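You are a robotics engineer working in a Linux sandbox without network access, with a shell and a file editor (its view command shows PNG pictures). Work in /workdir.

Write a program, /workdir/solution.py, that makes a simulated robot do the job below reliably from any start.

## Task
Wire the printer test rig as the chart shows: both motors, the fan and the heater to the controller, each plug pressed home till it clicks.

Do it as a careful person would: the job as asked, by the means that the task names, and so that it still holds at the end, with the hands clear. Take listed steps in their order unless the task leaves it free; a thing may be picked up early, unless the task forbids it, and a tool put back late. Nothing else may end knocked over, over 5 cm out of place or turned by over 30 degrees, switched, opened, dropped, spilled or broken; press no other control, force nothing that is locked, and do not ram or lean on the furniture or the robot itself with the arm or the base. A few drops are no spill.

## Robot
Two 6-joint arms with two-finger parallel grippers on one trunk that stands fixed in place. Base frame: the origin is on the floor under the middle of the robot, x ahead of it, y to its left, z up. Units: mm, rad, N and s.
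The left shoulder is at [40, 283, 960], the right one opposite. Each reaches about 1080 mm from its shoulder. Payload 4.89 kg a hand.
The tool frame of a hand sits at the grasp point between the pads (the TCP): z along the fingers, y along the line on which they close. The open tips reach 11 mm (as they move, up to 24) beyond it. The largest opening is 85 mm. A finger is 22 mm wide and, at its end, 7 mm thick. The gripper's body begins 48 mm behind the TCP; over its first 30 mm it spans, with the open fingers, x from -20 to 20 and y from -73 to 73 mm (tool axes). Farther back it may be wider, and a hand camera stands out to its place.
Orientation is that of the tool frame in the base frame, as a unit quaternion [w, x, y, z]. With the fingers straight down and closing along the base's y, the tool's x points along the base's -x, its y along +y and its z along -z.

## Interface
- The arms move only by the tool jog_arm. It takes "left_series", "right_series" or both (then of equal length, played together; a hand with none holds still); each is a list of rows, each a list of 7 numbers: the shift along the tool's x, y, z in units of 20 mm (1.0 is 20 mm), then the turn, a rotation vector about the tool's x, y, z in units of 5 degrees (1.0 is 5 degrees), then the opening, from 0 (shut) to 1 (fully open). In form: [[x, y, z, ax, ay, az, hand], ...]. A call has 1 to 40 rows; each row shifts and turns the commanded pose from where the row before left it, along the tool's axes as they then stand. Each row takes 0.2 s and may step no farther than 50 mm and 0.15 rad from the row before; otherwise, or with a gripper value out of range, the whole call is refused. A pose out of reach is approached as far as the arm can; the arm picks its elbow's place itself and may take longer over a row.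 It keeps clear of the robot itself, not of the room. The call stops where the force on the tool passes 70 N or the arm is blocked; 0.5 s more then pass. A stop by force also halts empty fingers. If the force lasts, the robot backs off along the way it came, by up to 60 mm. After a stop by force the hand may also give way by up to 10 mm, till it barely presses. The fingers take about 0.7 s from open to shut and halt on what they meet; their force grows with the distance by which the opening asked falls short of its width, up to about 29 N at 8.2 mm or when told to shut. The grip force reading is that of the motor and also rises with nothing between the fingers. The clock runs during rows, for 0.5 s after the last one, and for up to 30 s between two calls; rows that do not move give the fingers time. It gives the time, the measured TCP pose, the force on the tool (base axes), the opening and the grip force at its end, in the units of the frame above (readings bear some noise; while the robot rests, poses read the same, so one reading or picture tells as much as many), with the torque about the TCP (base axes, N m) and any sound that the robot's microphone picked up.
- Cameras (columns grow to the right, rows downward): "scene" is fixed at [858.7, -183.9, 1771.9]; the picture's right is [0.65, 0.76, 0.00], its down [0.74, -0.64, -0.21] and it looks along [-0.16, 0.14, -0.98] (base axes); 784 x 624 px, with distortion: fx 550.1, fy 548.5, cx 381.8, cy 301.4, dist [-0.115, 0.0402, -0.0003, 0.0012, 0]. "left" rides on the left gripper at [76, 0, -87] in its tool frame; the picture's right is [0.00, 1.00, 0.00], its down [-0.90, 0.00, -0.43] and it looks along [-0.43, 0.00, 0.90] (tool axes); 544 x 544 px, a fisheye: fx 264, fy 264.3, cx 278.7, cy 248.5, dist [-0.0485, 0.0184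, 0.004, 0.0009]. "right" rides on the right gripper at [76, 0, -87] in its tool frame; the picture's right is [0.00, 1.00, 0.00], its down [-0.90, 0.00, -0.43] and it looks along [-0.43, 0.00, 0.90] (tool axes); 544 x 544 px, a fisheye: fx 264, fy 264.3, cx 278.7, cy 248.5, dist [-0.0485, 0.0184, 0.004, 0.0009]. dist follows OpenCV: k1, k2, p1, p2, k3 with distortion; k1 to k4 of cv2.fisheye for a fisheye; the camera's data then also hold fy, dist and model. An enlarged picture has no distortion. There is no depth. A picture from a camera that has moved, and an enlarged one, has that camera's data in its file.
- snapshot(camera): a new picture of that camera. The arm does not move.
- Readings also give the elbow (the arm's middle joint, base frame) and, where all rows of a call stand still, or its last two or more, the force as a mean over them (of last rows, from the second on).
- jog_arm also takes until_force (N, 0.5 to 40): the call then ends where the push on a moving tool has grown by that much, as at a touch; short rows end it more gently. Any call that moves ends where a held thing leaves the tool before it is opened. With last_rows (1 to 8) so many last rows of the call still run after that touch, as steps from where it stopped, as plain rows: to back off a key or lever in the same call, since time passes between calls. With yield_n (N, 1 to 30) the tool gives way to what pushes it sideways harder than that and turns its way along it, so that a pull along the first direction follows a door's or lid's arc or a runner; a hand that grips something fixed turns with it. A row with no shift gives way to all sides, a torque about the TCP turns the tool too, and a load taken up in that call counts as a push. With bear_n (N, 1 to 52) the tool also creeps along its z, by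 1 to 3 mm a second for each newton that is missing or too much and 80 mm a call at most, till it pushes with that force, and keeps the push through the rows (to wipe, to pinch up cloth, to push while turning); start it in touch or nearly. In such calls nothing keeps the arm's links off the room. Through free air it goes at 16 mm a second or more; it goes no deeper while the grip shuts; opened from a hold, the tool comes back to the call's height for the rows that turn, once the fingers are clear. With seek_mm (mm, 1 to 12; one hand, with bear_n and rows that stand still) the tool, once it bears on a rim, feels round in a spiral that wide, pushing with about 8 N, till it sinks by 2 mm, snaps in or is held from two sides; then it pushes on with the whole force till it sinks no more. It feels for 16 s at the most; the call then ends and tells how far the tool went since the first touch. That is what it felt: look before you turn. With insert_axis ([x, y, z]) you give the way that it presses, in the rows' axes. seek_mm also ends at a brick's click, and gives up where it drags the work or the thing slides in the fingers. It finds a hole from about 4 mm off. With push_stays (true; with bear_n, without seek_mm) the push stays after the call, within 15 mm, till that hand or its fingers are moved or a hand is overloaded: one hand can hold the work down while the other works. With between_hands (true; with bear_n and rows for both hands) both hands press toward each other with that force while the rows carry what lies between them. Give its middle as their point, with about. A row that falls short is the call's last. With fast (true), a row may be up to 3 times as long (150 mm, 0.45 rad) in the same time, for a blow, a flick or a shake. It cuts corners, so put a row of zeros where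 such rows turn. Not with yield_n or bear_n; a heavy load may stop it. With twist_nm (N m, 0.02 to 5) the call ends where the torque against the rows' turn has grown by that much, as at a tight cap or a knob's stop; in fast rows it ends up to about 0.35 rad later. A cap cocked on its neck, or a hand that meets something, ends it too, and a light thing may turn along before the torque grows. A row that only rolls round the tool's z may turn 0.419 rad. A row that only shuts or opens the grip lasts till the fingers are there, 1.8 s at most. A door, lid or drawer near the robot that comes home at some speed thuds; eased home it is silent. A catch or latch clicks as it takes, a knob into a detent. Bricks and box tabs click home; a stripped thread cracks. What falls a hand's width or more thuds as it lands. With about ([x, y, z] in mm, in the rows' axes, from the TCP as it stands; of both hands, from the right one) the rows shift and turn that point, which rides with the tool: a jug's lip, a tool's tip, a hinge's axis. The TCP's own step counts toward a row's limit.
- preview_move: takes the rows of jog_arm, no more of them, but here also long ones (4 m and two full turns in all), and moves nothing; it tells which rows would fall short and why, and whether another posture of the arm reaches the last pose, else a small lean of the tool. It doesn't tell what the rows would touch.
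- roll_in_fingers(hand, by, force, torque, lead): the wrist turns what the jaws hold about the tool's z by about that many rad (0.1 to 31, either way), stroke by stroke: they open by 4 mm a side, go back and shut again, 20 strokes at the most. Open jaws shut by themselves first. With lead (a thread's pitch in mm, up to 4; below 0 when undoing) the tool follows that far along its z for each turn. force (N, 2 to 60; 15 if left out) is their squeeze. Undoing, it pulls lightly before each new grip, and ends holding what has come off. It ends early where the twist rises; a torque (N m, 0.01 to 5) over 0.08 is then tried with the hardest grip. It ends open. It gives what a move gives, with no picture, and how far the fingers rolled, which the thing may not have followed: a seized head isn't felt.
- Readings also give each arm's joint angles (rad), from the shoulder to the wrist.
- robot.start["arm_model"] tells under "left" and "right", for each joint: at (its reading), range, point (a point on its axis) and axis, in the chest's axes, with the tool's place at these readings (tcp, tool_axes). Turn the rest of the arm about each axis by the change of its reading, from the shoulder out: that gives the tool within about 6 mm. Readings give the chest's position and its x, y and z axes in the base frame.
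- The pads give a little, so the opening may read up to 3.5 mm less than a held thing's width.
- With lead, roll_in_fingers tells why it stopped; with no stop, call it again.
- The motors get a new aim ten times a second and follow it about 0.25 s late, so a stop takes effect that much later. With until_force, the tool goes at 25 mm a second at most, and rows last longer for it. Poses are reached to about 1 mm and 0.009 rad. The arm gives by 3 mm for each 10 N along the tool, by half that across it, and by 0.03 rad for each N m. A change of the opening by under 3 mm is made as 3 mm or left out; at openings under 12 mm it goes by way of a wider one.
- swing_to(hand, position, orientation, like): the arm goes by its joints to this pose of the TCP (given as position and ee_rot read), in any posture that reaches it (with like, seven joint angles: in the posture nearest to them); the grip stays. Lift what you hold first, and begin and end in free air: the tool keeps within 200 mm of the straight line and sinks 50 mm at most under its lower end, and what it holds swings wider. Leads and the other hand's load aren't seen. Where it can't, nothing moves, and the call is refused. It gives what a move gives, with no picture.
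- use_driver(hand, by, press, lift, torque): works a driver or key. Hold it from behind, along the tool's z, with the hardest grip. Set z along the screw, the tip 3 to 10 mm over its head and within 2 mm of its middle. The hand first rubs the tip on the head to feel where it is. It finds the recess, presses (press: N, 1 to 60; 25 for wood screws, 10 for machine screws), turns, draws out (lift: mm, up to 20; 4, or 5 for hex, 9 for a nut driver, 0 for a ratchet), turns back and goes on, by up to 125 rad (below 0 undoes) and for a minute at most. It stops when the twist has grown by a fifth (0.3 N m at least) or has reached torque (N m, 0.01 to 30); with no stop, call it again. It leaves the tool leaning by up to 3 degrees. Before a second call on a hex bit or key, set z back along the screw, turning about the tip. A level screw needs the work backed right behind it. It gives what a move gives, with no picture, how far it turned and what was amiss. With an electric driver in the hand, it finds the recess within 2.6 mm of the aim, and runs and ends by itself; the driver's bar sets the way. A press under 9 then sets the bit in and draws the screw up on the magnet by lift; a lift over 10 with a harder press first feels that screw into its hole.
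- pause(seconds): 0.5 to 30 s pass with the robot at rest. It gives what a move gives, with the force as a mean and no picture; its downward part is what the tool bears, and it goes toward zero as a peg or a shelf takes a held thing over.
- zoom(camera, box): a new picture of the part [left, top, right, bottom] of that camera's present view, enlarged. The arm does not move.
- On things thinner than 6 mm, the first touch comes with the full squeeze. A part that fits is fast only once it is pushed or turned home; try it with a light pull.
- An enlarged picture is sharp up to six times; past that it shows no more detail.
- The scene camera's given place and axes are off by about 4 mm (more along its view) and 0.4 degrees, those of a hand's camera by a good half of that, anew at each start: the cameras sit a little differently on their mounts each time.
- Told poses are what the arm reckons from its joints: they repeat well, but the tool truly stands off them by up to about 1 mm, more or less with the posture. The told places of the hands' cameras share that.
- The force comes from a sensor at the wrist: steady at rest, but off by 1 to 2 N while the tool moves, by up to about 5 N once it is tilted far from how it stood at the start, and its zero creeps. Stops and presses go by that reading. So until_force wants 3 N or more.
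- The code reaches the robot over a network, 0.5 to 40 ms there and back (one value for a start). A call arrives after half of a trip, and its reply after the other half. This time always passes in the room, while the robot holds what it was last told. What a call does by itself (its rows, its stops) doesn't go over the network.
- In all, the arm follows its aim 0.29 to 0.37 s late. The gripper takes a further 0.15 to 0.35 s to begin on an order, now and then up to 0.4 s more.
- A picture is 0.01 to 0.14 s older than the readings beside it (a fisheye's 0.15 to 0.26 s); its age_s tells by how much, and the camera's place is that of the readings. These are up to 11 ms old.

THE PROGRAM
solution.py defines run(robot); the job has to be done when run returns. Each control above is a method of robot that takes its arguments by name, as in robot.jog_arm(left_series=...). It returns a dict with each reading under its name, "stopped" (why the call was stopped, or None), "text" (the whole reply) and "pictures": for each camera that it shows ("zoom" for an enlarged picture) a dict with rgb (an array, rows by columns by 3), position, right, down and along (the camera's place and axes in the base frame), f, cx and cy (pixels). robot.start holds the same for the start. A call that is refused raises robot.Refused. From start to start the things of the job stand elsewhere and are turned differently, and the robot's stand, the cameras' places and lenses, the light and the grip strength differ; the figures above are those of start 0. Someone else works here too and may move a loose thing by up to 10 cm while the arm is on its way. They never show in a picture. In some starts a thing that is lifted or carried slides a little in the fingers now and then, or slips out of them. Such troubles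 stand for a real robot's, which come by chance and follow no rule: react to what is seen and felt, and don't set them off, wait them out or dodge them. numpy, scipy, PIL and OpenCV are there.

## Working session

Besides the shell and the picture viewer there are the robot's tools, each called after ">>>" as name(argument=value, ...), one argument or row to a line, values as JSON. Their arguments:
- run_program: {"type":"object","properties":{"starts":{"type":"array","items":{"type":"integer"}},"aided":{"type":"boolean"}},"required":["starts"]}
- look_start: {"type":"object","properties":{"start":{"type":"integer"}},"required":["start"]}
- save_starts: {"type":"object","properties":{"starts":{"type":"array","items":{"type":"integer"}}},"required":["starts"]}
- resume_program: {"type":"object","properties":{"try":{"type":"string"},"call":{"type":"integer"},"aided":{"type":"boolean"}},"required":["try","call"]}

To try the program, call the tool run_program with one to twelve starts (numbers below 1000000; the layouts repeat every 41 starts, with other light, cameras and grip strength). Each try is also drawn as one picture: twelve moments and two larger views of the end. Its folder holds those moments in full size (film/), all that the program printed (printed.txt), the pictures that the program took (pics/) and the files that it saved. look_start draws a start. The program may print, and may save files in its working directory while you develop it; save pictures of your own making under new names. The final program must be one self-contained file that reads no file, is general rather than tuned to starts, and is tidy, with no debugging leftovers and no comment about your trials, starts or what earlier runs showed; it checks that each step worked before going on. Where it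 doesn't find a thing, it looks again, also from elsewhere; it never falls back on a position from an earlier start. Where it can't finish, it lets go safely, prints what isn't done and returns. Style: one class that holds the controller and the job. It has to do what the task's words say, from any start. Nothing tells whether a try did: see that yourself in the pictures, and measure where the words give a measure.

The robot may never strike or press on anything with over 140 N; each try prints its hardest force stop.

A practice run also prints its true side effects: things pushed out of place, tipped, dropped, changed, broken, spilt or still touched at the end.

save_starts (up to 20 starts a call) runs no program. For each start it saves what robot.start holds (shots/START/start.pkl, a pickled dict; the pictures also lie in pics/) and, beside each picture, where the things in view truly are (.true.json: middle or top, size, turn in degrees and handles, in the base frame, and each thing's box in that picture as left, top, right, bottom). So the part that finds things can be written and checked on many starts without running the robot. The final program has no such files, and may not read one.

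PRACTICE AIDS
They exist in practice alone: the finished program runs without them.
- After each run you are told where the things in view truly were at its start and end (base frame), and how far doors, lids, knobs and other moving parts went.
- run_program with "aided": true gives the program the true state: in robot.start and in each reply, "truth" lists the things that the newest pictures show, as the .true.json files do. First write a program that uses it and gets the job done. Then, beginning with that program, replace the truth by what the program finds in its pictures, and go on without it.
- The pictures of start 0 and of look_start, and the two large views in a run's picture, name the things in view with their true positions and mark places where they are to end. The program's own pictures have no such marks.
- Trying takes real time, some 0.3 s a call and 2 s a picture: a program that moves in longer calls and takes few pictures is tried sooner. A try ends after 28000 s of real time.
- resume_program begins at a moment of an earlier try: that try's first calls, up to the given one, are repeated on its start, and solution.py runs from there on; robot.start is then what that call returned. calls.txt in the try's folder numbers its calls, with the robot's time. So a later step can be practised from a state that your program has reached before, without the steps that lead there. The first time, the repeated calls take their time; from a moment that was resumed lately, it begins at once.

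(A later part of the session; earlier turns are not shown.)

```bash
cd /workdir && cat src/z_debug.py && cat build.sh && wc -l src/*.py
```

```text
import pickle, time, os, functools
np.set_printoptions(precision=1, suppress=True, linewidth=200)
LOG = open("log.txt", "w")
def log(*a): print(*a, file=LOG, flush=True)
def fmt(v):
    if isinstance(v, np.ndarray) and v.shape == (4, 4): return f"P{v[:3,3]}z{(v[:3,2]*100).round().astype(int)}x{(v[:3,0]*100).round().astype(int)}"
    if isinstance(v, dict): return "{..}"
    if isinstance(v, (list, tuple)): return "[" + ",".join(fmt(a) for a in v[:5]) + "]"
    if isinstance(v, (float, np.floating)): return f"{v:.2f}"
    return str(v)
STATE = {"n": 0, "pic": 0, "ctx": ""}
def traced(owner, name, args=True):
    f = getattr(owner, name) if owner else globals()[name]
    @functools.wraps(f)
    def g(*a, **k):
        if owner:
            old = STATE["ctx"]; STATE["ctx"] = name
            if name != "plan_grasp": log(f"> {name}", *(fmt(x) for x in a[1:] if not (isinstance(x, np.ndarray) and x.shape != (4, 4))), f"#{STATE['n']}")
        try: r = f(*a, **k)
        except Exception as e:
            log(f"! {name} {e!r}"); raise
        finally:
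            if owner: STATE["ctx"] = old
        if name == "cords_on": log("< cords_on", int(np.sum(abs(r[1]).max(1) < 11)), int(np.sum(abs(r[0]).max(1) < 11)))
        elif name == "plan_grasp" and len(a) < 4: pass
        elif r is not None or not owner: log(f"< {name}", fmt(r))
        return r
    if owner: setattr(owner, name, g)
    else: globals()[name] = g
for n in TRACE_METHODS.split() if (TRACE_METHODS := "locate_rig read_chart draw_clear measure plan_grasp take check_hold insert connect relocate lay_down press press_from_behind let_go standing_height recover way_in plan_relocation cords_on fetch") else []:
    if hasattr(RigWirer, n): traced(RigWirer, n)
for n in "find_rig fit_plug fit_held finger_room".split():
    if n in globals(): traced(None, n)
_call = RigWirer.call
def call(self, control, **k):
    r = _call(self, control, **k); STATE["n"] += 1
    if control != "pause":
        ex = [l[:110] for l in self.reading["text"].split("\n") if not l.startswith(("clock", "left_", "right_", "chest", "right joints", "left joints"))]
        log("   ", STATE["n"], f"t{self.reading['clock']}", fmt(self.tool()), "F", self.force(), "w", self.reading["right_gripper_width"], self.reading["right_grasp_force"], {a: b for a, b in k.items() if "series" not in a and a != "insert_axis"} or "", *ex)
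    return r
RigWirer.call = call
_view = RigWirer.view_of
def view_of(self, picture, error):
    v = _view(self, picture, error); STATE["n"] += 1; STATE["pic"] += 1
    name = f"v{STATE['pic']:03d}_{STATE['ctx']}"
    os.makedirs("d", exist_ok=True)
    ok, jpg = cv2.imencode(".png", v["rgb"][..., ::-1]); open(f"d/{name}.png", "wb").write(jpg.tobytes())
    pickle.dump(dict({a: b for a, b in v.items() if a not in ("smooth", "rgb")}, tool=self.tool(), rig=self.rig, seated=set(self.seated), width=self.reading["right_gripper_width"]), open(f"d/{name}.pkl", "wb"))
    tr = STATE.get("truth") or []
    log("    pic", name)
    if tr and STATE["ctx"] in ("check_hold", "take"):
        inv = np.linalg.inv(self.tool())
        for t in tr:
            if "plug" in t["name"] and np.linalg.norm(apply(inv, t["centre"])) < 60:
                log("      truth in tool", t["name"], apply(inv, t["centre"]), t.get("yaw"), t.get("tilt"), t["centre"])
    pickle.dump(tr, open(f"d/{name}.truth", "wb"))
    return v
RigWirer.view_of = view_of
_adjust = RigWirer.adjust
def adjust(self, s):
    m = _adjust(self, s); log("    adjust", fmt(self.rig), self.mount_error[:3, 3], np.degrees(difference(np.eye(4), self.mount_error)[3:]) * 10, m); return m
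RigWirer.adjust = adjust
class Spy:
    def __init__(self, robot): self._r = robot
    def __getattr__(self, n):
        a = getattr(self._r, n)
        if n not in ("zoom", "snapshot"): return a
        def g(**k):
            r = a(**k); t = r.get("truth")
            STATE["truth"] = t.get("things", t) if isinstance(t, dict) else t
            return r
        return g
_run = run
def run(robot):
    t = time.time()
    try: _run(Spy(robot))
    finally: log("real", round(time.time() - t), "cpu", round(time.process_time()))
import builtins
def print(*a):
    log("PRINT", *a)
    if str(a[0]).startswith("Not done"): builtins.print(*a)
#!/bin/bash
cd /workdir
cat src/a_head.py src/b_funcs.py src/c_class.py > core.py
if [ "$1" = final ]; then cp core.py solution.py; else cat core.py src/z_debug.py > solution.py; fi
python3 -m py_compile solution.py
  308 src/a_head.py
  237 src/b_funcs.py
  724 src/c_class.py
   83 src/z_debug.py
 1352 total
```

```bash
cd /workdir && cat src/a_head.py
```

```text
"""Wires the printer test rig with the right arm, guided by its hand camera.

Each plug is gripped on the bench from behind at a slant, stood upright over its socket
and pressed in till it clicks. Units are mm, rad and N; a pose is a 4x4 matrix.

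Rig frame: origin on the controller's top in the middle of the socket row, x along the row
toward the heater, y toward the chart, z up.
Plug frame: origin in the middle of the body's front face, z toward the tip, x along the
long side of a flat nose.
"""
import itertools

import cv2
import numpy as np
from scipy.ndimage import map_coordinates
from scipy.optimize import least_squares, minimize
from scipy.sparse.csgraph import dijkstra
from scipy.spatial import cKDTree
from scipy.spatial.transform import Rotation

UP = np.array([0.0, 0.0, 1.0])

# The arm and its hand.
UPPER_ARM, FOREARM, SIDE_STEP, WRIST_LINK, HAND_LENGTH = 425.0, 392.0, 134.0, 100.0, 242.0
FULL_OPENING, PAD_REACH, PAD_HALF_WIDTH = 85.0, 24.0, 11.0
CORD_OPENING, RELEASE_OPENING = 14.0, 26.0
STIFFNESS = 2.1

# The rig, in its own frame. The chart's rows run in the order of DEVICES.
BENCH_HEIGHT, RIG_HEIGHT = 740.0, 40.0
DEVICES = {
    "X motor": {"kind": "flat", "controller": -60.0, "device": -235.0},
    "Y motor": {"kind": "flat", "controller": -20.0, "device": -150.0},
    "fan": {"kind": "round", "controller": 20.0, "device": 150.0},
    "heater": {"kind": "round", "controller": 60.0, "device": 235.0},
}
SOCKETS = [(device, end) for device in ("Y motor", "X motor", "fan", "heater")
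           for end in ("device", "controller")]
RIG_BOXES = [
    ((-287, -42, -40), (287, 122, -29)),
    ((-84, -31, -40), (84, 96, 0)),
    ((-36, 30, 0), (36, 64, 12)),
    *(((x - 25, -31, -40), (x + 25, 21, 0)) for x in (-235, -150, 150, 235)),
    *(((x - 24, 48, -40), (x + 24, 100, 32)) for x in (-235, -150)),
    *(((x - 27, 46, -40), (x + 27, 102, 2)) for x in (150, 235)),
]
HOT_LABEL = [(x, y, z) for x in (212, 258) for y in (58, 90) for z in (-22, 2)]
CHART_FOOT, CHART_SLOPE, CHART_TOP = 140.0, 0.48, 240.0

# The plugs: half sizes of the body, and lengths along the axis.
PLUGS = {
    "flat": {"half": (7.5, 8.0), "body": 24.0, "nose": 13.0},
    "round": {"half": (6.06, 7.0), "body": 24.0, "nose": 10.0},
}
CORD_LENGTH, CORD_RADIUS = 350.0, 1.8
# Where to try a plug, one after the other, as distance and direction from the socket's middle.
TRIALS = [(0, 0), (2.2, 0), (2.2, 180), (2.2, 90), (2.2, 270),
          (3.5, 45), (3.5, 225), (3.5, 135), (3.5, 315)]
# Hue range in degrees, least saturation and full chroma, once the bench is made white.
COLOURS = {
    "red": (-22, 18, 0.36, 0.26),
    "green": (85, 165, 0.2, 0.16),
    "blue": (205, 245, 0.27, 0.2),
    "yellow": (41.5, 66, 0.45, 0.36),
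}


def unit(vector):
    return np.asarray(vector, float) / np.linalg.norm(vector)


def pose_of(position=(0, 0, 0), turn=(0, 0, 0)):
    """A pose from a position and a rotation vector or matrix."""
    pose = np.eye(4)
    pose[:3, :3] = turn if np.ndim(turn) == 2 else Rotation.from_rotvec(turn).as_matrix()
    pose[:3, 3] = position
    return pose


def pose_along(position, z_axis, x_hint):
    """A pose with the given z axis whose x axis lies nearest to the hint."""
    z = unit(z_axis)
    y = unit(np.cross(z, x_hint))
    return pose_of(position, np.stack([np.cross(y, z), y, z], axis=1))


def shifted(pose, shift):
    return pose_of(shift) @ pose


def apply(pose, points):
    return np.asarray(points, float) @ pose[:3, :3].T + pose[:3, 3]


def difference(start, end):
    """Shift and rotation vector from one pose to another, in the first one's axes."""
    step = np.linalg.inv(start) @ end
    return np.r_[step[:3, 3], Rotation.from_matrix(step[:3, :3]).as_rotvec()]


def heading(angle):
    return np.array([np.cos(angle), np.sin(angle), 0.0])


def project(view, points):
    """Pixels of base frame points. A view is a picture's dict with the camera's pose added."""
    x, y, z = np.moveaxis(apply(np.linalg.inv(view["pose"]), points), -1, 0)
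    if view.get("model") == "fisheye":
        radius = np.maximum(np.hypot(x, y), 1e-9)
        angle = np.arctan2(radius, z)
        scale = angle * np.polyval([*view["dist"][::-1], 1], angle ** 2) / radius
        u, v = x * scale, y * scale
    else:
        u, v = x / np.maximum(z, 1.0), y / np.maximum(z, 1.0)
        if view.get("model") == "radial":
            k1, k2, p1, p2, k3 = view["dist"]
            r2 = np.minimum(u * u + v * v, 2.0)
            gain = np.polyval([k3, k2, k1, 1], r2)
            u, v = (u * gain + 2 * p1 * u * v + p2 * (r2 + 2 * u * u),
                    v * gain + 2 * p2 * u * v + p1 * (r2 + 2 * v * v))
    return np.stack([view["cx"] + view["f"] * u, view["cy"] + view.get("fy", view["f"]) * v], -1)


def plane_grid(half_x, half_y, step):
    """Points of the plane z = 0 round the origin; rows run along y, columns along x."""
    x, y = (np.arange(-round(half / step), round(half / step) + 1) * step
            for half in (half_x, half_y))
    return np.stack([*np.meshgrid(x, y), np.zeros((len(y), len(x)))], -1)


def rectify(view, points, image=None):
    """What the view shows at a grid of base frame points."""
    pixels = project(view, points).astype(np.float32)
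    source = view["rgb"] if image is None else image
    return cv2.remap(source, pixels[..., 0], pixels[..., 1], cv2.INTER_LINEAR)


def colour_mask(view, colour):
    """How strongly each pixel shows the colour of that lead, from 0 to 1."""
    low, high, least, full = COLOURS[colour]
    rgb = cv2.GaussianBlur(view["rgb"].astype(np.float32), (0, 0), 0.8) / view["white"]
    hue, saturation, value = cv2.split(cv2.cvtColor(rgb.astype(np.float32), cv2.COLOR_RGB2HSV))
    mask = ((hue - low) % 360 < high - low) & (saturation > least) & (saturation * value > 0.05)
    return mask * np.minimum(saturation * value / full, 1)


def ring(radius, z, count=16):
    angles = np.arange(count) * 2 * np.pi / count
    return np.stack([radius * np.sin(angles), radius * np.cos(angles), np.full(count, z)], 1)


def plug_parts(kind):
    """Corners of a plug's coloured convex parts: body, strain relief and a stub of cord."""
    (high, wide), back = PLUGS[kind]["half"], -PLUGS[kind]["body"]
    if kind == "flat":
        edge = 1.5
        body = np.array([(sx * (high - cx), sy * (wide - cy), z + sz * cz)
                         for sx in (-1, 1) for sy in (-1, 1) for z, sz in ((0, -1), (back, 1))
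                         for cx, cy, cz in edge * (1 - np.eye(3))])
    else:
        body = np.vstack([ring(wide, 0, 6), ring(wide, back + 1.5, 6), ring(wide - 1.5, back, 6)])
    relief = np.vstack([ring(3.9, back), ring(2.7, back - 9.6)])
    return body, relief, np.vstack([ring(2.0, back - 9), ring(3.0, back - 16)])


def plug_outline(view, pose, parts):
    """Points of the plug frame on the outline that the view should show, with their normals."""
    pixels = [project(view, apply(pose, part)).astype(np.float32) for part in parts]
    orders = [cv2.convexHull(corners, returnPoints=False)[:, 0] for corners in pixels]
    points, normals = [], []
    for index in (0, 1):
        others = [pixels[k][orders[k]] for k in range(3) if k != index]
        for a, b in zip(orders[index], np.roll(orders[index], -1)):
            start, end = parts[index][a], parts[index][b]
            along = pixels[index][b] - pixels[index][a]
            count = max(1, int(np.linalg.norm(end - start) / 1.2))
            for share in (np.arange(count) + 0.5) / count:
                at = tuple(map(float, pixels[index][a] + share * along))
                if all(cv2.pointPolygonTest(hull, at, True) < -3 for hull in others):
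                    points.append(start + share * (end - start))
                    normals.append(unit([along[1], -along[0]]))
    return np.array(points).reshape(-1, 3), np.array(normals).reshape(-1, 2)


def edges_near(view, mask, pixels, normals, reach):
    """Distance along each normal to the nearest place where the mask ends; NaN for none."""
    steps = np.arange(-np.ceil(reach) - 4, np.ceil(reach) + 4.1, 0.5)
    lines = pixels[:, None] + steps[:, None] * normals[:, None]
    where = [lines[..., 1], lines[..., 0]]
    inside = map_coordinates(mask, where, order=1) > 0.5
    ends = inside[:, :-1] & ~inside[:, 1:] & (abs(steps[:-1]) <= reach)
    ends &= ((lines > 2) & (lines < np.array(mask.shape[::-1]) - 3)).all(-1)[:, 1:]
    nearest = np.where(ends, abs(steps[:-1]), np.inf).argmin(1)
    colours = np.stack([map_coordinates(view["smooth"][..., c], where, order=1) for c in range(3)])
    change = np.linalg.norm(np.diff(colours, axis=2), axis=0) ** 4 + 1e-9
    change *= abs(np.arange(len(steps) - 1) - nearest[:, None]) <= 5
    found = change @ (steps[:-1] + 0.25) / change.sum(1)
    return np.where(ends.any(1), found, np.nan)


def fit_plug(views, colour, kind, guess, spread):
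    """Fits a plug's outline to the views; gives the pose and the share of outline matched.

    spread tells how far each of the six parts of the pose may lie from the guess.
    """
    parts, pose, matched = plug_parts(kind), guess, 0.0
    masks = [np.sign(colour_mask(view, colour)) for view in views]
    for reach in (5, 4, 3, 2, 1.5, 1, 0.8, 0.8):
        rows, gaps, total = [], [], 0
        for view, mask in zip(views, masks):
            points, normals = plug_outline(view, pose, parts)
            scale = view["f"] / np.linalg.norm(pose[:3, 3] - view["pose"][:3, 3])
            pixels = project(view, apply(pose, points))
            gap = edges_near(view, mask, pixels, normals, reach * scale) / scale
            nudged = [project(view, apply(pose @ pose_of(d[:3], d[3:]), points))
                      for d in np.eye(6) * 1e-3]
            slopes = ((np.array(nudged) - pixels) * normals).sum(-1).T / (1e-3 * scale)
            rows.append(slopes[np.isfinite(gap)])
            gaps.append(gap[np.isfinite(gap)])
            total += len(points)
        rows, gaps = np.vstack(rows), np.concatenate(gaps)
        if len(gaps) < 12:
            return guess, 0.0
        step, prior = np.zeros(6), np.diag(1 / np.asarray(spread, float) ** 2)
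        for _ in range(4):
            weights = 1 / ((0.3 * reach) ** 2 + (gaps - rows @ step) ** 2) / 3
            step = np.linalg.solve((rows.T * weights) @ rows + prior,
                                   (rows.T * weights) @ gaps - prior @ difference(guess, pose))
        pose = pose @ pose_of(step[:3], step[3:])
        matched = np.sum(abs(gaps - rows @ step) < 0.45) / total
    return pose, matched


def top_edges(kind, roll):
    """Short pieces (start, end) of the edges that a plug, rolled by an angle, shows from above."""
    def arc(radius, z):
        return [(radius * np.cos(a), radius * np.sin(a), z) for a in np.linspace(-1, 1, 5)]

    lines = [arc(3.9, -24.4), arc(2.8, -33.55), arc(2.2, -34.15)]
    lines += [[(0, side * 3.85, -25), (0, side * 2.8, -33.6)] for side in (-1, 1)]
    if kind == "flat":
        high, wide, nose_high, nose_wide, tip = (8, 7.5, 4, 6, (2, 5.5)) if roll else (7.5, 8, 6, 4, (5.5, 1.8))
        low, inner = high - 1.5, wide - 1.5
        lines += [[(x, -y, z), (x, y, z)] for x, y, z in
                  ((*tip, 13), (low, inner, 0), (high, inner, -1.5), (high, inner, -22.5), (low, inner, -24))]
        for side in (-1, 1):
            lines += [[(high, side * inner, -2), (high, side * inner, -22)],
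                      [(-low, side * 4.5, -24), (-low, side * inner, -24)],
                      [(low, side * inner, 0), (low, side * wide, -1.5), (low, side * wide, -3.5)],
                      [(nose_high, side * nose_wide, 1.5), (nose_high, side * nose_wide, 11), (tip[0], side * tip[1], 13)]]
    else:
        corners = [(np.cos(a), np.sin(a)) for a in roll + np.radians(np.arange(-150, 151, 60))
                   if np.cos(a) > -0.2]
        lines += [[(r * x, r * y, z) for x, y in corners] for r, z in ((6.3, -0.25), (6.9, -22.95), (6.15, -24))]
        lines += [[(6.9 * x, 6.9 * y, -1), (6.9 * x, 6.9 * y, -22 if x > 0.3 else -3)] for x, y in corners]
        tip = [(0, 2.85 * np.sin(a), 7.2 + 2.8 * np.cos(a)) for a in np.linspace(-1.57, 1.57, 7)]
        lines += [[(0, -2.85, 3.5), *tip, (0, 2.85, 3.5)]]
    pieces = []
    for line in lines:
        for start, end in zip(line, line[1:]):
            spacing = 2.5 if abs(end[2] - start[2]) > 5 else 1.0
            points = np.linspace(start, end, 2 + int(np.linalg.norm(np.subtract(end, start)) / spacing))
            pieces += zip(points, points[1:])
    return np.array(pieces)


def fit_held(view, kind, guess):
    """Fits a plug between the fingers by its edges; gives its pose, its roll and their strength.

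    The values sought are shifts along the line of sight, sideways and along the plug, in mm,
    then pitch and yaw in degrees.
    """
    light = np.log(view["rgb"].astype(np.float32) + 12)
    centre = guess @ pose_of((0, 0, -12))
    sight = unit(apply(np.linalg.inv(centre), view["pose"][:3, 3]))
    axes = np.array([sight, (0, 1, 0), np.cross(sight, (0, 1, 0))])

    def slopes(blur):
        dy, dx = np.gradient(cv2.GaussianBlur(light, (0, 0), blur) * blur, axis=(0, 1))
        return np.stack([(dx * dx).sum(2), -2 * (dx * dy).sum(2), (dy * dy).sum(2)], -1)

    def poses(values):
        moves = np.tile(np.eye(4), (len(values), 1, 1))
        moves[:, :3, :3] = Rotation.from_euler("yx", values[:, 3:], degrees=True).as_matrix()
        moves[:, :3, 3] = values[:, :3] @ axes
        return centre @ moves @ pose_of((0, 0, 12))

    def strength(values, pieces, field):
        moved = poses(values)
        ends = project(view, np.einsum("nij,kej->nkei", moved[:, :3, :3], pieces) + moved[:, None, None, :3, 3])
        middle, (u, v) = ends.mean(2).astype(np.float32), (ends[:, :, 1] - ends[:, :, 0]).T
        terms = cv2.remap(field, middle[..., 0], middle[..., 1], cv2.INTER_LINEAR).T
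        across = np.sqrt(abs((terms * (v * v, u * v, u * u)).sum(0)) / (u * u + v * v))
        return (across / (across + 0.1)).mean(0) - 0.0008 * values[:, 0] ** 2

    fields, fits = (slopes(2.0), slopes(1.0)), []
    grid = np.array(list(itertools.product((-4, -2, 0, 2, 4), (-0.5, 0, 0.5), np.arange(-12, 12.1, 0.5),
                                           range(-20, 21, 4), (0,))))
    for roll in np.radians((0, 90) if kind == "flat" else (0, 15, 30, 45)):
        pieces = top_edges(kind, roll)
        for values in grid[np.argsort(-strength(grid, pieces, fields[0]))[:3]]:
            for field, size in zip(fields, (1, 0.4)):
                simplex = values + size * np.vstack([np.zeros(5), np.diag([2, 0.3, 0.4, 3, 1.5])])
                fit = minimize(lambda v: -strength(v[None], pieces, field)[0], values, method="Nelder-Mead",
                               options={"initial_simplex": simplex, "xatol": 0.1})
                values = fit.x
            fits.append((poses(values[None])[0], roll, -fit.fun))
    return max(fits, key=lambda fit: fit[2])
```

```bash
cd /workdir && cat src/b_funcs.py
```

```text
def find_plugs(view, colour, frame, half_x, half_y, step, hidden=()):
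    """Plugs of a colour that lie in the frame's plane, best first, as (score, pose) pairs.

    hidden lists sets of points whose hulls are left out of the picture.
    """
    mask = colour_mask(view, colour)
    for points in hidden:
        pixels = np.clip(project(view, points), -2000, 2000).astype(np.int32)
        cv2.fillConvexPoly(mask, cv2.convexHull(pixels), 0)
    grid = plane_grid(half_x, half_y, step)
    flat = rectify(view, apply(frame, grid), mask)
    disc = cv2.getStructuringElement(cv2.MORPH_ELLIPSE, (int(32 / step),) * 2)
    flat[cv2.dilate(cv2.erode(flat, disc), disc, iterations=2) > 0.2] = 0
    patch = plane_grid(30, 15, 1.5).reshape(-1, 3)
    along, across = patch[:, 0], abs(patch[:, 1])
    parts = ((abs(along) < 10) & (across < 5),
             (along < -14) & (across < 2),
             (along > 17) & (along < 28) & (across < 5),
             (along > -26) & (along < 16) & (across > 11))
    weights = sum(weight * part / part.sum() for weight, part in zip((0.7, 0.3, -0.3, -0.8), parts))
    angles, found = np.radians(np.arange(0, 360, 5)), []
    turned = np.array([apply(pose_of(turn=angle * UP), patch) for angle in angles])
    for _ in range(8):
        bulk = cv2.GaussianBlur(flat, (0, 0), 5.5 / step)
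        if bulk.max() < 0.5:
            break
        middle = grid[np.unravel_index(bulk.argmax(), bulk.shape)]
        cells = (turned + middle - grid[0, 0]) / step
        scores = map_coordinates(flat, [cells[..., 1], cells[..., 0]], order=1) @ weights
        direction = unit(sum(heading(angle) for angle in angles[scores > scores.max() - 0.01]))
        plug = pose_along(middle + 12.5 * direction, direction, UP)
        local = apply(np.linalg.inv(plug), grid)
        flat[(abs(local[..., 1]) < 10) & (abs(local[..., 2] + 16) < 20)] = 0
        if scores.max() > 0.5:
            found.append((float(scores.max()), frame @ plug))
    return sorted(found, key=lambda hit: -hit[0])


def leads_at(view, points, colours=COLOURS):
    """Which of a grid of base frame points show a lead of one of the colours."""
    return np.max([rectify(view, points, colour_mask(view, colour)) for colour in colours], 0) > 0.5


def carve(views, points, colours):
    """Those of a grid of base frame points at which all views show a lead of the colours."""
    return points[np.all([leads_at(view, points, colours) for view in views], 0)]


def cord_holds(cord, others, plug_middle):
    """Places to pinch a cord, best first: (point, direction to the plug, length of cord to it)."""
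    tree, leads, holds = cKDTree(cord), np.vstack([cord, others]), []
    along = dijkstra(tree.sparse_distance_matrix(tree, 8.0).tocsr(), indices=tree.query(plug_middle)[1])
    for index in np.flatnonzero((along > 40) & (along < 180))[::3]:
        near = tree.query_ball_point(cord[index], 8.0)
        point = cord[near].mean(0)
        toward = (along[near].mean() - along[near]) @ (cord[near] - point)
        if len(near) < 8 or abs(toward[2]) > np.hypot(*toward[:2]):
            continue
        axis = unit(toward * (1, 1, 0))
        lengthwise, across, up = ((leads - point) @ np.stack([axis, np.cross(UP, axis), UP], 1)).T
        foreign = np.arange(len(leads)) >= len(cord)
        crowd = np.sum((abs(lengthwise) < 14) & (abs(across) < 19) & (up > -9) & (foreign | (abs(across) > 5)))
        holds.append((along[index] / 50 + crowd / 10, index, (point, axis, along[index])))
    return [hold for _, _, hold in sorted(holds)]


def finger_room(view, plug):
    """How far from a lying plug's axis the nearest cord, and the nearest other plug, lie."""
    grid = plane_grid(45, 60, 1.0)[..., [2, 0, 1]] - (0, 0, 20)
    leads = leads_at(view, apply(plug, grid - (2, 0, 0)))
    bodies = cv2.morphologyEx(leads.astype(np.uint8), cv2.MORPH_OPEN, np.ones((8, 8))) > 0
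    across, along = abs(grid[..., 1]), grid[..., 2]
    return [across[found & (across > 11) & (along > back) & (along < front)].min(initial=45)
            for found, back, front in ((leads, -32, -6), (bodies, -55, 3))]


def middle_of(plug):
    return apply(plug, [0, 0, -12])


def over_rig(place):
    low, high = RIG_BOXES[0]
    return low[0] < place[0] < high[0] and low[1] < place[1] < high[1]


def crossing(starts, ends):
    """The point nearest to several lines."""
    across = [np.eye(3) - np.outer(*[unit(b - a)] * 2) for a, b in zip(starts, ends)]
    return np.linalg.solve(sum(across), sum(m @ a for m, a in zip(across, starts)))


def find_rig(view, centre, half_x, half_y):
    """The rig by its four white blocks and dark controller, as (score, pose)."""
    step = 2.5
    grid = plane_grid(half_x + 330, half_y + 150, step) + centre
    blue = rectify(view, grid)[..., 2].astype(np.float32)
    seen, light = (blue > 0).astype(np.float32), np.log(blue + 20)
    patch, best = plane_grid(300, 140, step), (-np.inf, None)
    for angle in np.radians(np.arange(-12, 12.1, 1.5)):
        x, y = abs(patch @ heading(angle)), patch @ heading(angle + np.pi / 2)
        row = abs(y + 5) < 22
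        blocks, box, gaps, shown = (
            cv2.filter2D(image, -1, (part / part.sum()).astype(np.float32))
            for image, part in ((light, row & (abs(abs(x - 192.5) - 42.5) < 22)),
                                (light, (x < 76) & (abs(y - 30) < 58)),
                                (light, row & ((abs(x - 192) < 12) | (abs(x - 103) < 14))),
                                (seen, row & (x < 260))))
        score = (np.minimum(blocks - box, blocks - gaps) + 0.3 * (blocks - box)) * (shown > 0.99)
        score *= (abs(grid - centre)[..., :2] <= (half_x, half_y)).all(-1)
        if score.max() > best[0]:
            at = np.unravel_index(score.argmax(), score.shape)
            best = (float(score.max()), pose_of(grid[at], angle * UP))
    return best


def socket_rim(kind):
    """Points on both edges of a socket's metal rim, each with its normal."""
    rim = []
    for grow in (0.0, 0.7):
        if kind == "flat":
            a, b = 6.3 + grow, 4.4 + grow
            for share, side in itertools.product(np.linspace(-0.9, 0.9, 12), (-1, 1)):
                rim += [(share * a, side * b, 0, 1), (side * a, share * b, 1, 0)]
        else:
            rim += [(*(3.2 + grow) * n[:2], *n[:2]) for n in ring(1, 0, 48)]
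    return rim


def find_sockets(view, sockets, reach):
    """How far some sockets, given as (pose, kind), lie off together; None where no rim stands out."""
    step, border = 0.15, 60
    grid = plane_grid(reach + border * step, reach + border * step, step)
    size = len(grid) - 2 * border
    total = np.zeros((size, size), np.float32)
    for pose, kind in sockets:
        grey = rectify(view, apply(pose, grid)).astype(np.float32).mean(2)
        slope_y, slope_x = np.gradient(cv2.GaussianBlur(np.log(grey + 15), (0, 0), 1.2))
        score = np.zeros_like(total)
        for x, y, normal_x, normal_y in socket_rim(kind):
            top, left = border + round(y / step), border + round(x / step)
            part = np.s_[top:top + size, left:left + size]
            score += np.sqrt(abs(slope_x[part] * normal_x + slope_y[part] * normal_y))
        score = cv2.GaussianBlur(score, (0, 0), 1) * (grey[border:-border, border:-border] > 0)
        total += score if len(sockets) == 1 else cv2.dilate(score, np.ones((15, 15)))
    row, column = np.unravel_index(total.argmax(), total.shape)
    if total.max() <= 1.6 * np.percentile(total, 25):
        return None
    return grid[row + border, column + border]


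def find_bar(mask):
    """The middle and slope of the longest thin, nearly level stripe in a mask; None for none."""
    _, labels, stats, _ = cv2.connectedComponentsWithStats((mask > 0.4).astype(np.uint8))
    for label in np.argsort(-stats[1:, cv2.CC_STAT_WIDTH]) + 1:
        rows, columns = np.nonzero(labels == label)
        if np.ptp(columns) > 30:
            line = np.polyfit(columns, rows, 1)
            if abs(line[0]) < 0.5 and np.std(rows - np.polyval(line, columns)) < 2.5:
                return columns.mean(), rows.mean(), line[0]
    return None


def arm_pose(joints):
    """The tool's pose about the arm's foot, and the places of its elbow and wrist joints."""
    pan, lift, bend, pitch, swing, roll = joints
    out, side = heading(pan), heading(pan + np.pi / 2)
    elbow = UPPER_ARM * (np.sin(lift) * out + np.cos(lift) * UP)
    forearm_end = elbow + FOREARM * (np.sin(lift + bend) * out + np.cos(lift + bend) * UP)
    link = np.cos(lift + bend - pitch) * out - np.sin(lift + bend - pitch) * UP
    first = forearm_end + SIDE_STEP * side
    second = first + WRIST_LINK * link
    z = np.cos(swing) * side + np.sin(swing) * np.cross(side, link)
    x = -np.cos(roll) * link - np.sin(roll) * np.cross(z, link)
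    return pose_along(second + HAND_LENGTH * z, z, x), (elbow, forearm_end, first, second)


def arm_joints(pose):
    """The joint angles for a tool pose about the arm's foot; None where it is near a limit."""
    x, z = pose[:3, 0], pose[:3, 2]
    second = pose[:3, 3] - HAND_LENGTH * z
    distance = np.hypot(*second[:2])
    if distance < 2 * SIDE_STEP:
        return None
    pan = np.arctan2(second[1], second[0]) - np.arcsin(SIDE_STEP / distance)
    out, side = heading(pan), heading(pan + np.pi / 2)
    if abs(z @ side) > 0.96:
        return None
    link = unit(np.cross(z, side))
    end = second - WRIST_LINK * link
    cosine = (((end @ out) ** 2 + end[2] ** 2 - UPPER_ARM ** 2 - FOREARM ** 2)
              / (2 * UPPER_ARM * FOREARM))
    if not np.cos(2.78) < cosine < np.cos(0.2):
        return None
    bend = np.arccos(cosine)
    lift = (np.arctan2(end @ out, end[2])
            - np.arctan2(FOREARM * np.sin(bend), UPPER_ARM + FOREARM * cosine))
    pitch = lift + bend - np.arctan2(-link[2], link @ out)
    roll = np.arctan2(-x @ np.cross(z, link), -x @ link)
    if abs(roll) > 3.02 or not -1.1 < pitch < 4.7:
        return None
    return np.array([pan, lift, bend, pitch, np.arccos(z @ side), roll])


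def hand_spheres(opening):
    """Spheres (x, y, z, radius) in the tool frame that cover the hand, with some room."""
    gap, spheres = opening / 2, []
    for side, edge in itertools.product((-1, 1), (-1, 1)):
        spheres += [(edge * 9.5, side * (gap + y), z, 2.0)
                    for y in (1.5, 5.5) for z in (22.5, 14, 4, -12)]
        spheres += [(edge * 5, side * (gap + 11), z, 4.0) for z in (14.5, 4, -8)]
        spheres += [(edge * 8, side * (gap + 15 + share * (43 - gap)), -24 - 46 * share, 11.0)
                    for share in (0, 0.33, 0.67, 1)]
        spheres += [(edge * 9, side * 14, z, 14.0) for z in (-45, -65)]
        spheres += [(edge * 8 - 42, side * 12, z, 10.0) for z in (-88, -103, -118)]
    spheres += [(0, 0, z, 44.0) for z in range(-105, -280, -25)]
    return np.array(spheres + [(81, 0, -101, 25.0), (52, 0, -116, 14.0)])


def plug_in_tool(kind, slant, height):
    """Where a plug sits in the hand when it is taken from behind at a slant.

    The pads' lowest corners lie height over the plug's underside, and their foremost corners
    far enough behind its front face for it to seat.
    """
    tool = pose_of(turn=(0, -slant, 0))
    low = apply(tool, [-PAD_HALF_WIDTH, 0, PAD_REACH])[0]
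    front = apply(tool, [PAD_HALF_WIDTH, 0, PAD_REACH])[2]
    tool[:3, 3] = (height - PLUGS[kind]["half"][0] - low, 0, -4.5 - front)
    return np.linalg.inv(tool)


def tips_at(point, direction, lean):
    """The tool's pose with the pads' lowest edge at a point, the fingers leaning that way."""
    pose = pose_along((0, 0, 0), np.sin(lean) * heading(direction) - np.cos(lean) * UP, heading(direction))
    return shifted(pose, point - apply(pose, (-PAD_HALF_WIDTH * np.sign(lean), 0, PAD_REACH)))
```

```bash
cd /workdir && sed -n 1,370p src/c_class.py
```

```text
class Setback(Exception):
    """A step did not work out and has to be tried afresh."""


class RigWirer:
    """Holds the robot's controls and what is known of the rig, and does the job."""

    def __init__(self, robot):
        self.robot = robot
        self.reading = robot.start
        self.sounds = []
        self.opening = FULL_OPENING
        self.steady = True
        self.foot = np.add(robot.start["chest position"],
                           robot.start["arm_model"]["right"]["point"][0])
        self.other_foot = np.add(robot.start["chest position"],
                                 robot.start["arm_model"]["left"]["point"][0])
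        self.lens = robot.start["pictures"]["right"]
        self.mount = np.linalg.inv(self.tool()) @ self.told_pose(self.lens)
        self.mount_error = np.eye(4)
        self.white = np.ones(3)
        self.rig = None
        self.colours = {}
        self.seated = set()
        self.blocked = []
        self.used_spots = []
        self.overview = None
        self.awkward = False
        self.kind = None
        self.gripped = self.held = None
        self.crosswise = False

    # Moving

    def call(self, control, **arguments):
        self.reading = getattr(self.robot, control)(**arguments)
        self.sounds += [line for line in self.reading["text"].splitlines() if "heard" in line]
        self.steady = control == "pause"
        return self.reading["stopped"]

    def tool(self, hand="right"):
        w, x, y, z = self.reading[hand + "_ee_rot"]
        return pose_of(self.reading[hand + "_position"], Rotation.from_quat([x, y, z, w]).as_matrix())

    def joints(self):
        return np.delete(self.reading["right_joint angles"], 2)

    def force(self):
        return np.array(self.reading["right_contact_force"])

    def follow(self, poses, step=35.0, hand="right", **options):
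        """Takes the tool through the poses in short rows; tells why it stopped, if it did."""
        rows, last = [], self.tool(hand)
        grip = self.opening / FULL_OPENING if hand == "right" else 1.0
        for pose in poses:
            change = difference(last, pose)
            count = int(max(np.linalg.norm(change[:3]) / step, np.linalg.norm(change[3:]) / 0.14)) + 1
            for index in range(count):
                shift = Rotation.from_rotvec(change[3:] * index / count).inv().apply(change[:3])
                rows.append([*(shift / count / 20).tolist(),
                             *(np.degrees(change[3:]) / count / 5).tolist(), grip])
            last = pose
        for first in range(0, len(rows), 40):
            stopped = self.call("jog_arm", **{hand + "_series": rows[first:first + 40]}, **options)
            if stopped:
                return stopped
        return None

    def shift(self, shift, **options):
        return self.follow([shifted(self.tool(), shift)], **options)

    def set_fingers(self, opening):
        self.opening = opening
        self.call("jog_arm", right_series=[[0, 0, 0, 0, 0, 0, opening / FULL_OPENING]] * 4)

    def solve(self, pose):
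        return arm_joints(shifted(pose, -self.foot))

    def obstacles(self):
        boxes = list(RIG_BOXES)
        boxes += [((x - 9, -9, 0), (x + 9, 9, 38))
                  for x in (DEVICES[device][end] for device, end in self.seated)]
        boxes += [((-2000, -2000, -200), (2000, 2000, -RIG_HEIGHT)),
                  ((480, -2000, -200), (2000, 2000, 40))]
        return np.array(boxes, float)

    def room(self, pose, opening=None):
        """How far arm and hand stay off bench, rig and chart at a pose; -inf out of reach."""
        joints = self.solve(pose)
        if joints is None or any(abs(joints - blocked).max() < 0.15 for blocked in self.blocked):
            return -np.inf
        hand = hand_spheres(self.opening if opening is None else opening)
        elbow, forearm_end, first, second = arm_pose(joints)[1]
        links = np.vstack([np.linspace(elbow, forearm_end, 8), np.linspace(forearm_end, first, 3),
                           np.linspace(first, second, 3)]) + self.foot
        centres = np.vstack([apply(pose, hand[:, :3]), links])
        radii = np.r_[hand[:, 3], np.full(len(links), 70.0)]
        if np.min(np.linalg.norm((centres - self.other_foot)[:, :2], axis=1) - radii) < 200:
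            return -np.inf
        if self.rig is None:
            return np.min(centres[:, 2] - radii) - BENCH_HEIGHT
        return self.gap(centres, radii)

    def gap(self, centres, radii):
        """How far some spheres stay off bench, rig and chart."""
        centres, boxes = apply(np.linalg.inv(self.rig), centres), self.obstacles()
        beyond = np.maximum(boxes[:, 0] - centres[:, None], centres[:, None] - boxes[:, 1])
        gaps = np.linalg.norm(np.maximum(beyond, 0), axis=-1) + np.minimum(beyond.max(-1), 0)
        before = (CHART_FOOT + CHART_SLOPE * (centres[:, 2] + RIG_HEIGHT) - centres[:, 1]) * 0.9
        chart = np.maximum(before, centres[:, 2] - CHART_TOP)
        return np.min(np.minimum(gaps.min(1), chart) - radii)

    def route(self, start, end, straight):
        """Poses between two others that turn the joints evenly, the TCP on a line if straight."""
        first = self.solve(start)
        first = self.joints() if first is None else first
        last = self.solve(end)
        count = int(max(np.linalg.norm(difference(start, end)[:3]) / 34, abs(last - first).max() / 0.12)) + 1
        poses = []
        for share in np.arange(1, count) / count:
            pose = shifted(arm_pose(first + share * (last - first))[0], self.foot)
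            if straight:
                pose[:3, 3] = start[:3, 3] + share * (end[:3, 3] - start[:3, 3])
            poses.append(pose)
        return poses + [end]

    def move(self, goal, **options):
        """Goes to a pose on a way that is clear of everything, rising first if need be."""
        start = self.tool()
        if self.solve(goal) is None:
            raise Setback("a pose is out of reach")
        least = min(8.0, self.room(start), self.room(goal)) - 1
        for rise, straight in itertools.product((0, 50, 120), (True, False)):
            above = [shifted(pose, rise * UP) for pose in (start, goal)]
            if rise and any(self.solve(pose) is None for pose in above):
                continue
            poses = self.route(*above, straight)
            poses = [above[0], *poses, goal] if rise else poses
            joints = [self.solve(pose) for pose in poses]
            if (all(self.room(pose) >= max(least, -20) for pose in poses)
                    and all(abs(a - b).max() < 0.6 for a, b in zip(joints, joints[1:]))):
                stopped = self.follow(poses, **options)
                if stopped:
                    raise Setback(f"the arm was stopped: {stopped}")
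                if np.linalg.norm(difference(self.tool(), goal)[:3]) > 6:
                    self.blocked.append(joints[-1])
                    raise Setback("the arm fell short of a pose")
                return
        raise Setback("no clear way for the arm")

    def park_left_arm(self):
        start = self.tool("left")
        raised = shifted(start, max(0.0, 1200 - start[2, 3]) * UP)
        self.follow([raised, pose_of((400, 650, 1200), start[:3, :3])], hand="left")

    # Looking

    @staticmethod
    def told_pose(picture):
        return pose_along(picture["position"], picture["along"], picture["right"])

    def view_of(self, picture, error):
        told = self.told_pose(picture)
        smooth = cv2.GaussianBlur(picture["rgb"].astype(np.float32), (0, 0), 1.0)
        return dict(picture, told=told, pose=told @ error, white=self.white, smooth=smooth)

    def look(self, target=None, radius=None):
        """A picture from the hand: whole, or enlarged round a target."""
        if not self.steady:
            self.call("pause", seconds=0.5)
        if target is None:
            return self.view_of(self.robot.snapshot(camera="right")["pictures"]["right"], self.mount_error)
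        camera = dict(self.lens, pose=self.tool() @ self.mount @ self.mount_error)
        half = max(45.0, self.lens["f"] * radius / np.linalg.norm(target - camera["pose"][:3, 3]))
        size = np.array(self.lens["rgb"].shape[1::-1])
        middle = np.clip(project(camera, target), half + 1, size - half - 1)
        box = np.r_[middle - half, middle + half].round().astype(int).tolist()
        return self.view_of(self.robot.zoom(camera="right", box=box)["pictures"]["zoom"], self.mount_error)

    def aim(self, target, distance, facing, lean=0.0):
        """Brings the camera to where it sees the target clear of the fingers.

        As near as the arm allows, the camera is on the side of the hand that faces the given
        way, and the fingers lean toward that side by lean.
        """
        outward = unit((target - self.foot) * (1, 1, 0))
        choices = []
        for turn, tilt in itertools.product(np.radians(np.arange(-180, 180, 15)),
                                            np.radians(np.arange(-20, 61, 10))):
            side = heading(facing + turn)
            wish = pose_along((0, 0, 0), np.sin(lean) * side - np.cos(lean) * UP, side)
            pose = pose_of(turn=tilt * np.cross(outward, UP)) @ wish
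            ray = pose[:3, :3] @ unit([-0.15, 0, 1])
            pose[:3, 3] = target - distance * ray - pose[:3, :3] @ self.mount[:3, 3]
            choices.append((abs(turn) + 2 * abs(tilt), len(choices), pose))
        for _, _, pose in sorted(choices):
            if self.room(pose) > 15:
                return self.move(pose)
        raise Setback("no place for the camera")

    def on_rig(self, x, y, z=0.0):
        return self.rig @ pose_of((x, y, z))

    def on_bench(self, x, y, z=0.0):
        return self.on_rig(x, y, z - RIG_HEIGHT)

    def socket_pose(self, socket):
        return self.on_rig(DEVICES[socket[0]][socket[1]], 0)

    def locate_rig(self):
        """Finds the rig roughly: in the fixed camera's picture, else from the hand."""
        centre = np.array([680.0, 70.0, BENCH_HEIGHT + RIG_HEIGHT])
        for side in (None, 0, -150, 150):
            if side is None:
                picture = self.robot.snapshot(camera="scene")["pictures"]["scene"]
                view = self.view_of(picture, np.eye(4))
            else:
                self.aim(centre + (0, side - 100, 0), 450, np.pi)
                view = self.look()
            score, pose = find_rig(view, centre, 250, 280)
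            if score > 0.55:
                self.rig = pose
                if self.survey_sockets():
                    return
                self.rig = None
        raise Setback("the rig is not to be found")

    def survey_sockets(self):
        """Measures the sockets from several sides, and with them how the camera sits."""
        sightings = []
        for x, facing, lean, distance in ((-20, 180, 0, 260), (-20, 270, 10, 210), (20, 130, 20, 200),
                                          (192, 200, -25, 230), (20, 180, -30, 180),
                                          (-192, 180, -30, 190), (-192, 300, 15, 200)):
            target = self.on_rig(x, 0)[:3, 3]
            self.aim(target, distance, np.radians(facing), np.radians(lean))
            view = self.look(target, 75)
            near = {socket: (self.socket_pose(socket), DEVICES[socket[0]]["kind"]) for socket in SOCKETS
                    if abs(DEVICES[socket[0]][socket[1]] - x) < 50}
            common = find_sockets(view, near.values(), 8 if len(sightings) > 4 else 30)
            for socket, (pose, kind) in near.items() if common is not None else ():
                offset = find_sockets(view, [(pose @ pose_of(common), kind)], 4)
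                if offset is not None:
                    sightings.append((view, socket, project(view, apply(pose, common + offset))))
            misses = self.adjust(sightings) if sightings else np.zeros(0)
        return np.sum(misses < 1.2) >= 10

    def adjust(self, sightings):
        """Fits the rig's pose and the camera's mount to the sightings; gives their misses in mm."""
        start = self.rig

        def poses(values):
            return start @ pose_of(values[:3], values[3] * UP), pose_of(values[4:7], values[7:])

        def misses(values):
            rig, error = poses(values)
            return np.array([(project(dict(view, pose=view["told"] @ error),
                                      apply(rig, [DEVICES[device][end], 0, 0])) - pixel) * 200 / view["f"]
                             for view, (device, end), pixel in sightings])

        spread = np.array([30, 30, 4, 0.05, 2.5, 2.5, 2.5, 0.005, 0.005, 0.005])
        fit = least_squares(lambda values: np.r_[misses(values).ravel() / 0.5, values / spread],
                            np.zeros(10), x_scale=spread, loss="soft_l1")
        self.rig, self.mount_error = poses(fit.x)
        return np.linalg.norm(misses(fit.x), axis=1)

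    def balance_white(self):
        bench = self.on_bench(0, -150)
        self.aim(bench[:3, 3], 330, np.radians(270))
        self.white = np.median(rectify(self.look(), apply(bench, plane_grid(250, 70, 4))), axis=(0, 1))

    def read_chart(self):
        """Reads which lead goes to which device from the order of the chart's coloured bars."""
        face = self.rig @ pose_along((0, 225, 85), (0, -1, CHART_SLOPE), (1, 0, 0))
        grid = apply(face, plane_grid(300, 140, 2))
        for x in (20, 150, -110, 20):
            target = apply(face, (x, 20, 0))
            self.aim(target, 350, np.radians(270), np.radians(-25))
            view = self.look(target, 180)
            bars = {colour: find_bar(rectify(view, grid, colour_mask(view, colour))) for colour in COLOURS}
            if all(bars.values()) and np.ptp([bar[0] for bar in bars.values()]) < 25:
                slope = np.median([bar[2] for bar in bars.values()])
                downward = sorted(bars, key=lambda colour: slope * bars[colour][0] - bars[colour][1])
                self.colours = dict(zip(DEVICES, downward))
                return
        raise Setback("the chart cannot be read")

    def hidden(self):
        """Coloured things on the rig that are no loose plugs."""
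        columns = [apply(self.socket_pose(socket), np.vstack([ring(13, -3), ring(13, 36)]))
                   for socket in self.seated]
        return columns + [apply(self.rig, HOT_LABEL)]

    def place_of(self, plug):
        return apply(np.linalg.inv(self.rig), middle_of(plug))

    def search(self, device):
        """Looks over the bench from one place after another; yields rough poses of loose plugs."""
        side = np.sign(DEVICES[device]["device"])
        for x, y, facing in ((200, -130, 270), (300, -60, 180), (60, -130, 180), (-200, -130, 270)):
            self.aim(self.on_bench(side * x, y)[:3, 3], 350, np.radians(facing))
            self.overview = self.look()
            found = find_plugs(self.overview, self.colours[device], self.on_bench(-40, -110, 7),
                               470, 250, 1.5, self.hidden())
            hits = sorted(((score - 0.25 * over_rig(self.place_of(plug)), plug) for score, plug in found),
                          key=lambda hit: -hit[0])
            yield [plug for score, plug in hits[:2] if score > hits[0][0] - 0.2]

    def close_view(self, device, rough, turn, lean):
        """A close view of a loose plug and its rough pose in that; None if it shows none."""
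        axis, middle = rough[:3, 2], middle_of(rough)
        self.aim(middle, 220, np.arctan2(axis[1], axis[0]) + np.radians(turn), np.radians(lean))
        view = self.look(middle, 70)
        found = find_plugs(view, self.colours[device], pose_of(middle), 70, 70, 0.8, self.hidden())
        return view, min((pose for _, pose in found), default=None,
                         key=lambda pose: np.linalg.norm(middle_of(pose) - middle))

    def measure(self, device, rough):
        """A close view of a loose plug and its pose, which is None if it cannot be told."""
        colour, kind = self.colours[device], DEVICES[device]["kind"]
        view, rough = self.close_view(device, rough, 0, -8)
        if rough is None:
            return view, None
        height = self.on_bench(0, 0, PLUGS[kind]["half"][0])[2, 3]
        pose, matched = fit_plug([view], colour, kind, shifted(rough, (height - rough[2, 3]) * UP),
                                 (0.2, 8, 8, 0.3, 0.005, 0.005))
        if matched > 0.7 and not over_rig(self.place_of(pose)):
            return view, pose
        second, other = self.close_view(device, rough, 0, 30)
        if other is None:
            return view, None
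        middle = crossing([view["pose"][:3, 3], second["pose"][:3, 3]], [middle_of(rough), middle_of(other)])
        guesses = [pose_of(middle, rough[:3, :3]) @ pose_of(turn=(0, pitch, 0)) @ pose_of((0, 0, 12), roll * UP)
                   for pitch in (0, -0.5, 0.5) for roll in (0, -0.5, 0.5)]
        pose, matched = max((fit_plug([view, second], colour, kind, guess, (6, 6, 6, 0.4, 0.4, 0.4))
                             for guess in guesses), key=lambda fit: fit[1])
        return view, pose if matched > 0.5 else None

    def standing_height(self, socket):
        """How far over its home the right plug stands in a socket; None if it is not seen there."""
        colour, kind = self.colours[socket[0]], DEVICES[socket[0]]["kind"]
        home = self.socket_pose(socket) @ pose_of(turn=(np.pi, 0, 0))
        for facing in (90, 50, 130):
            self.aim(middle_of(home), 230, np.radians(facing + 180), np.radians(-45))
            view = self.look(middle_of(home), 40)
            pose, matched = max((fit_plug([view], colour, kind, home @ pose_of((0, 0, -up), roll * UP),
                                          (0.7, 0.7, 5, 0.04, 0.04, 0.2))
                                 for up in (0, 6) for roll in ((0,) if kind == "flat" else (0, 0.5))),
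                                key=lambda fit: fit[1])
            if matched > 0.5:
                return pose[2, 3] - home[2, 3]
        return None

    # Clearing the way

    def reachable_tips(self, point, directions, opening):
        """The most upright pose with the fingertips at a point that has room; None for none."""
        for lean, direction in itertools.product(np.radians((0, 20, 35, 50)), directions):
            pose = tips_at(point, direction, lean)
            if min(self.room(shifted(pose, rise * UP), opening) for rise in (2, 50)) > 0:
                return pose
        return None

    def cords_on(self, socket):
        """Where the socket's own lead and the others are seen from above, as points in its frame."""
        pose, grid, own = self.socket_pose(socket), plane_grid(50, 50, 1.0), {self.colours[socket[0]]}
        self.aim(pose[:3, 3], 240, np.radians(270), np.radians(-8))
        view = self.look(pose[:3, 3], 60)
        return [grid[leads_at(view, apply(pose, grid + 3 * UP), colours)] for colours in (own, set(COLOURS) - own)]
```

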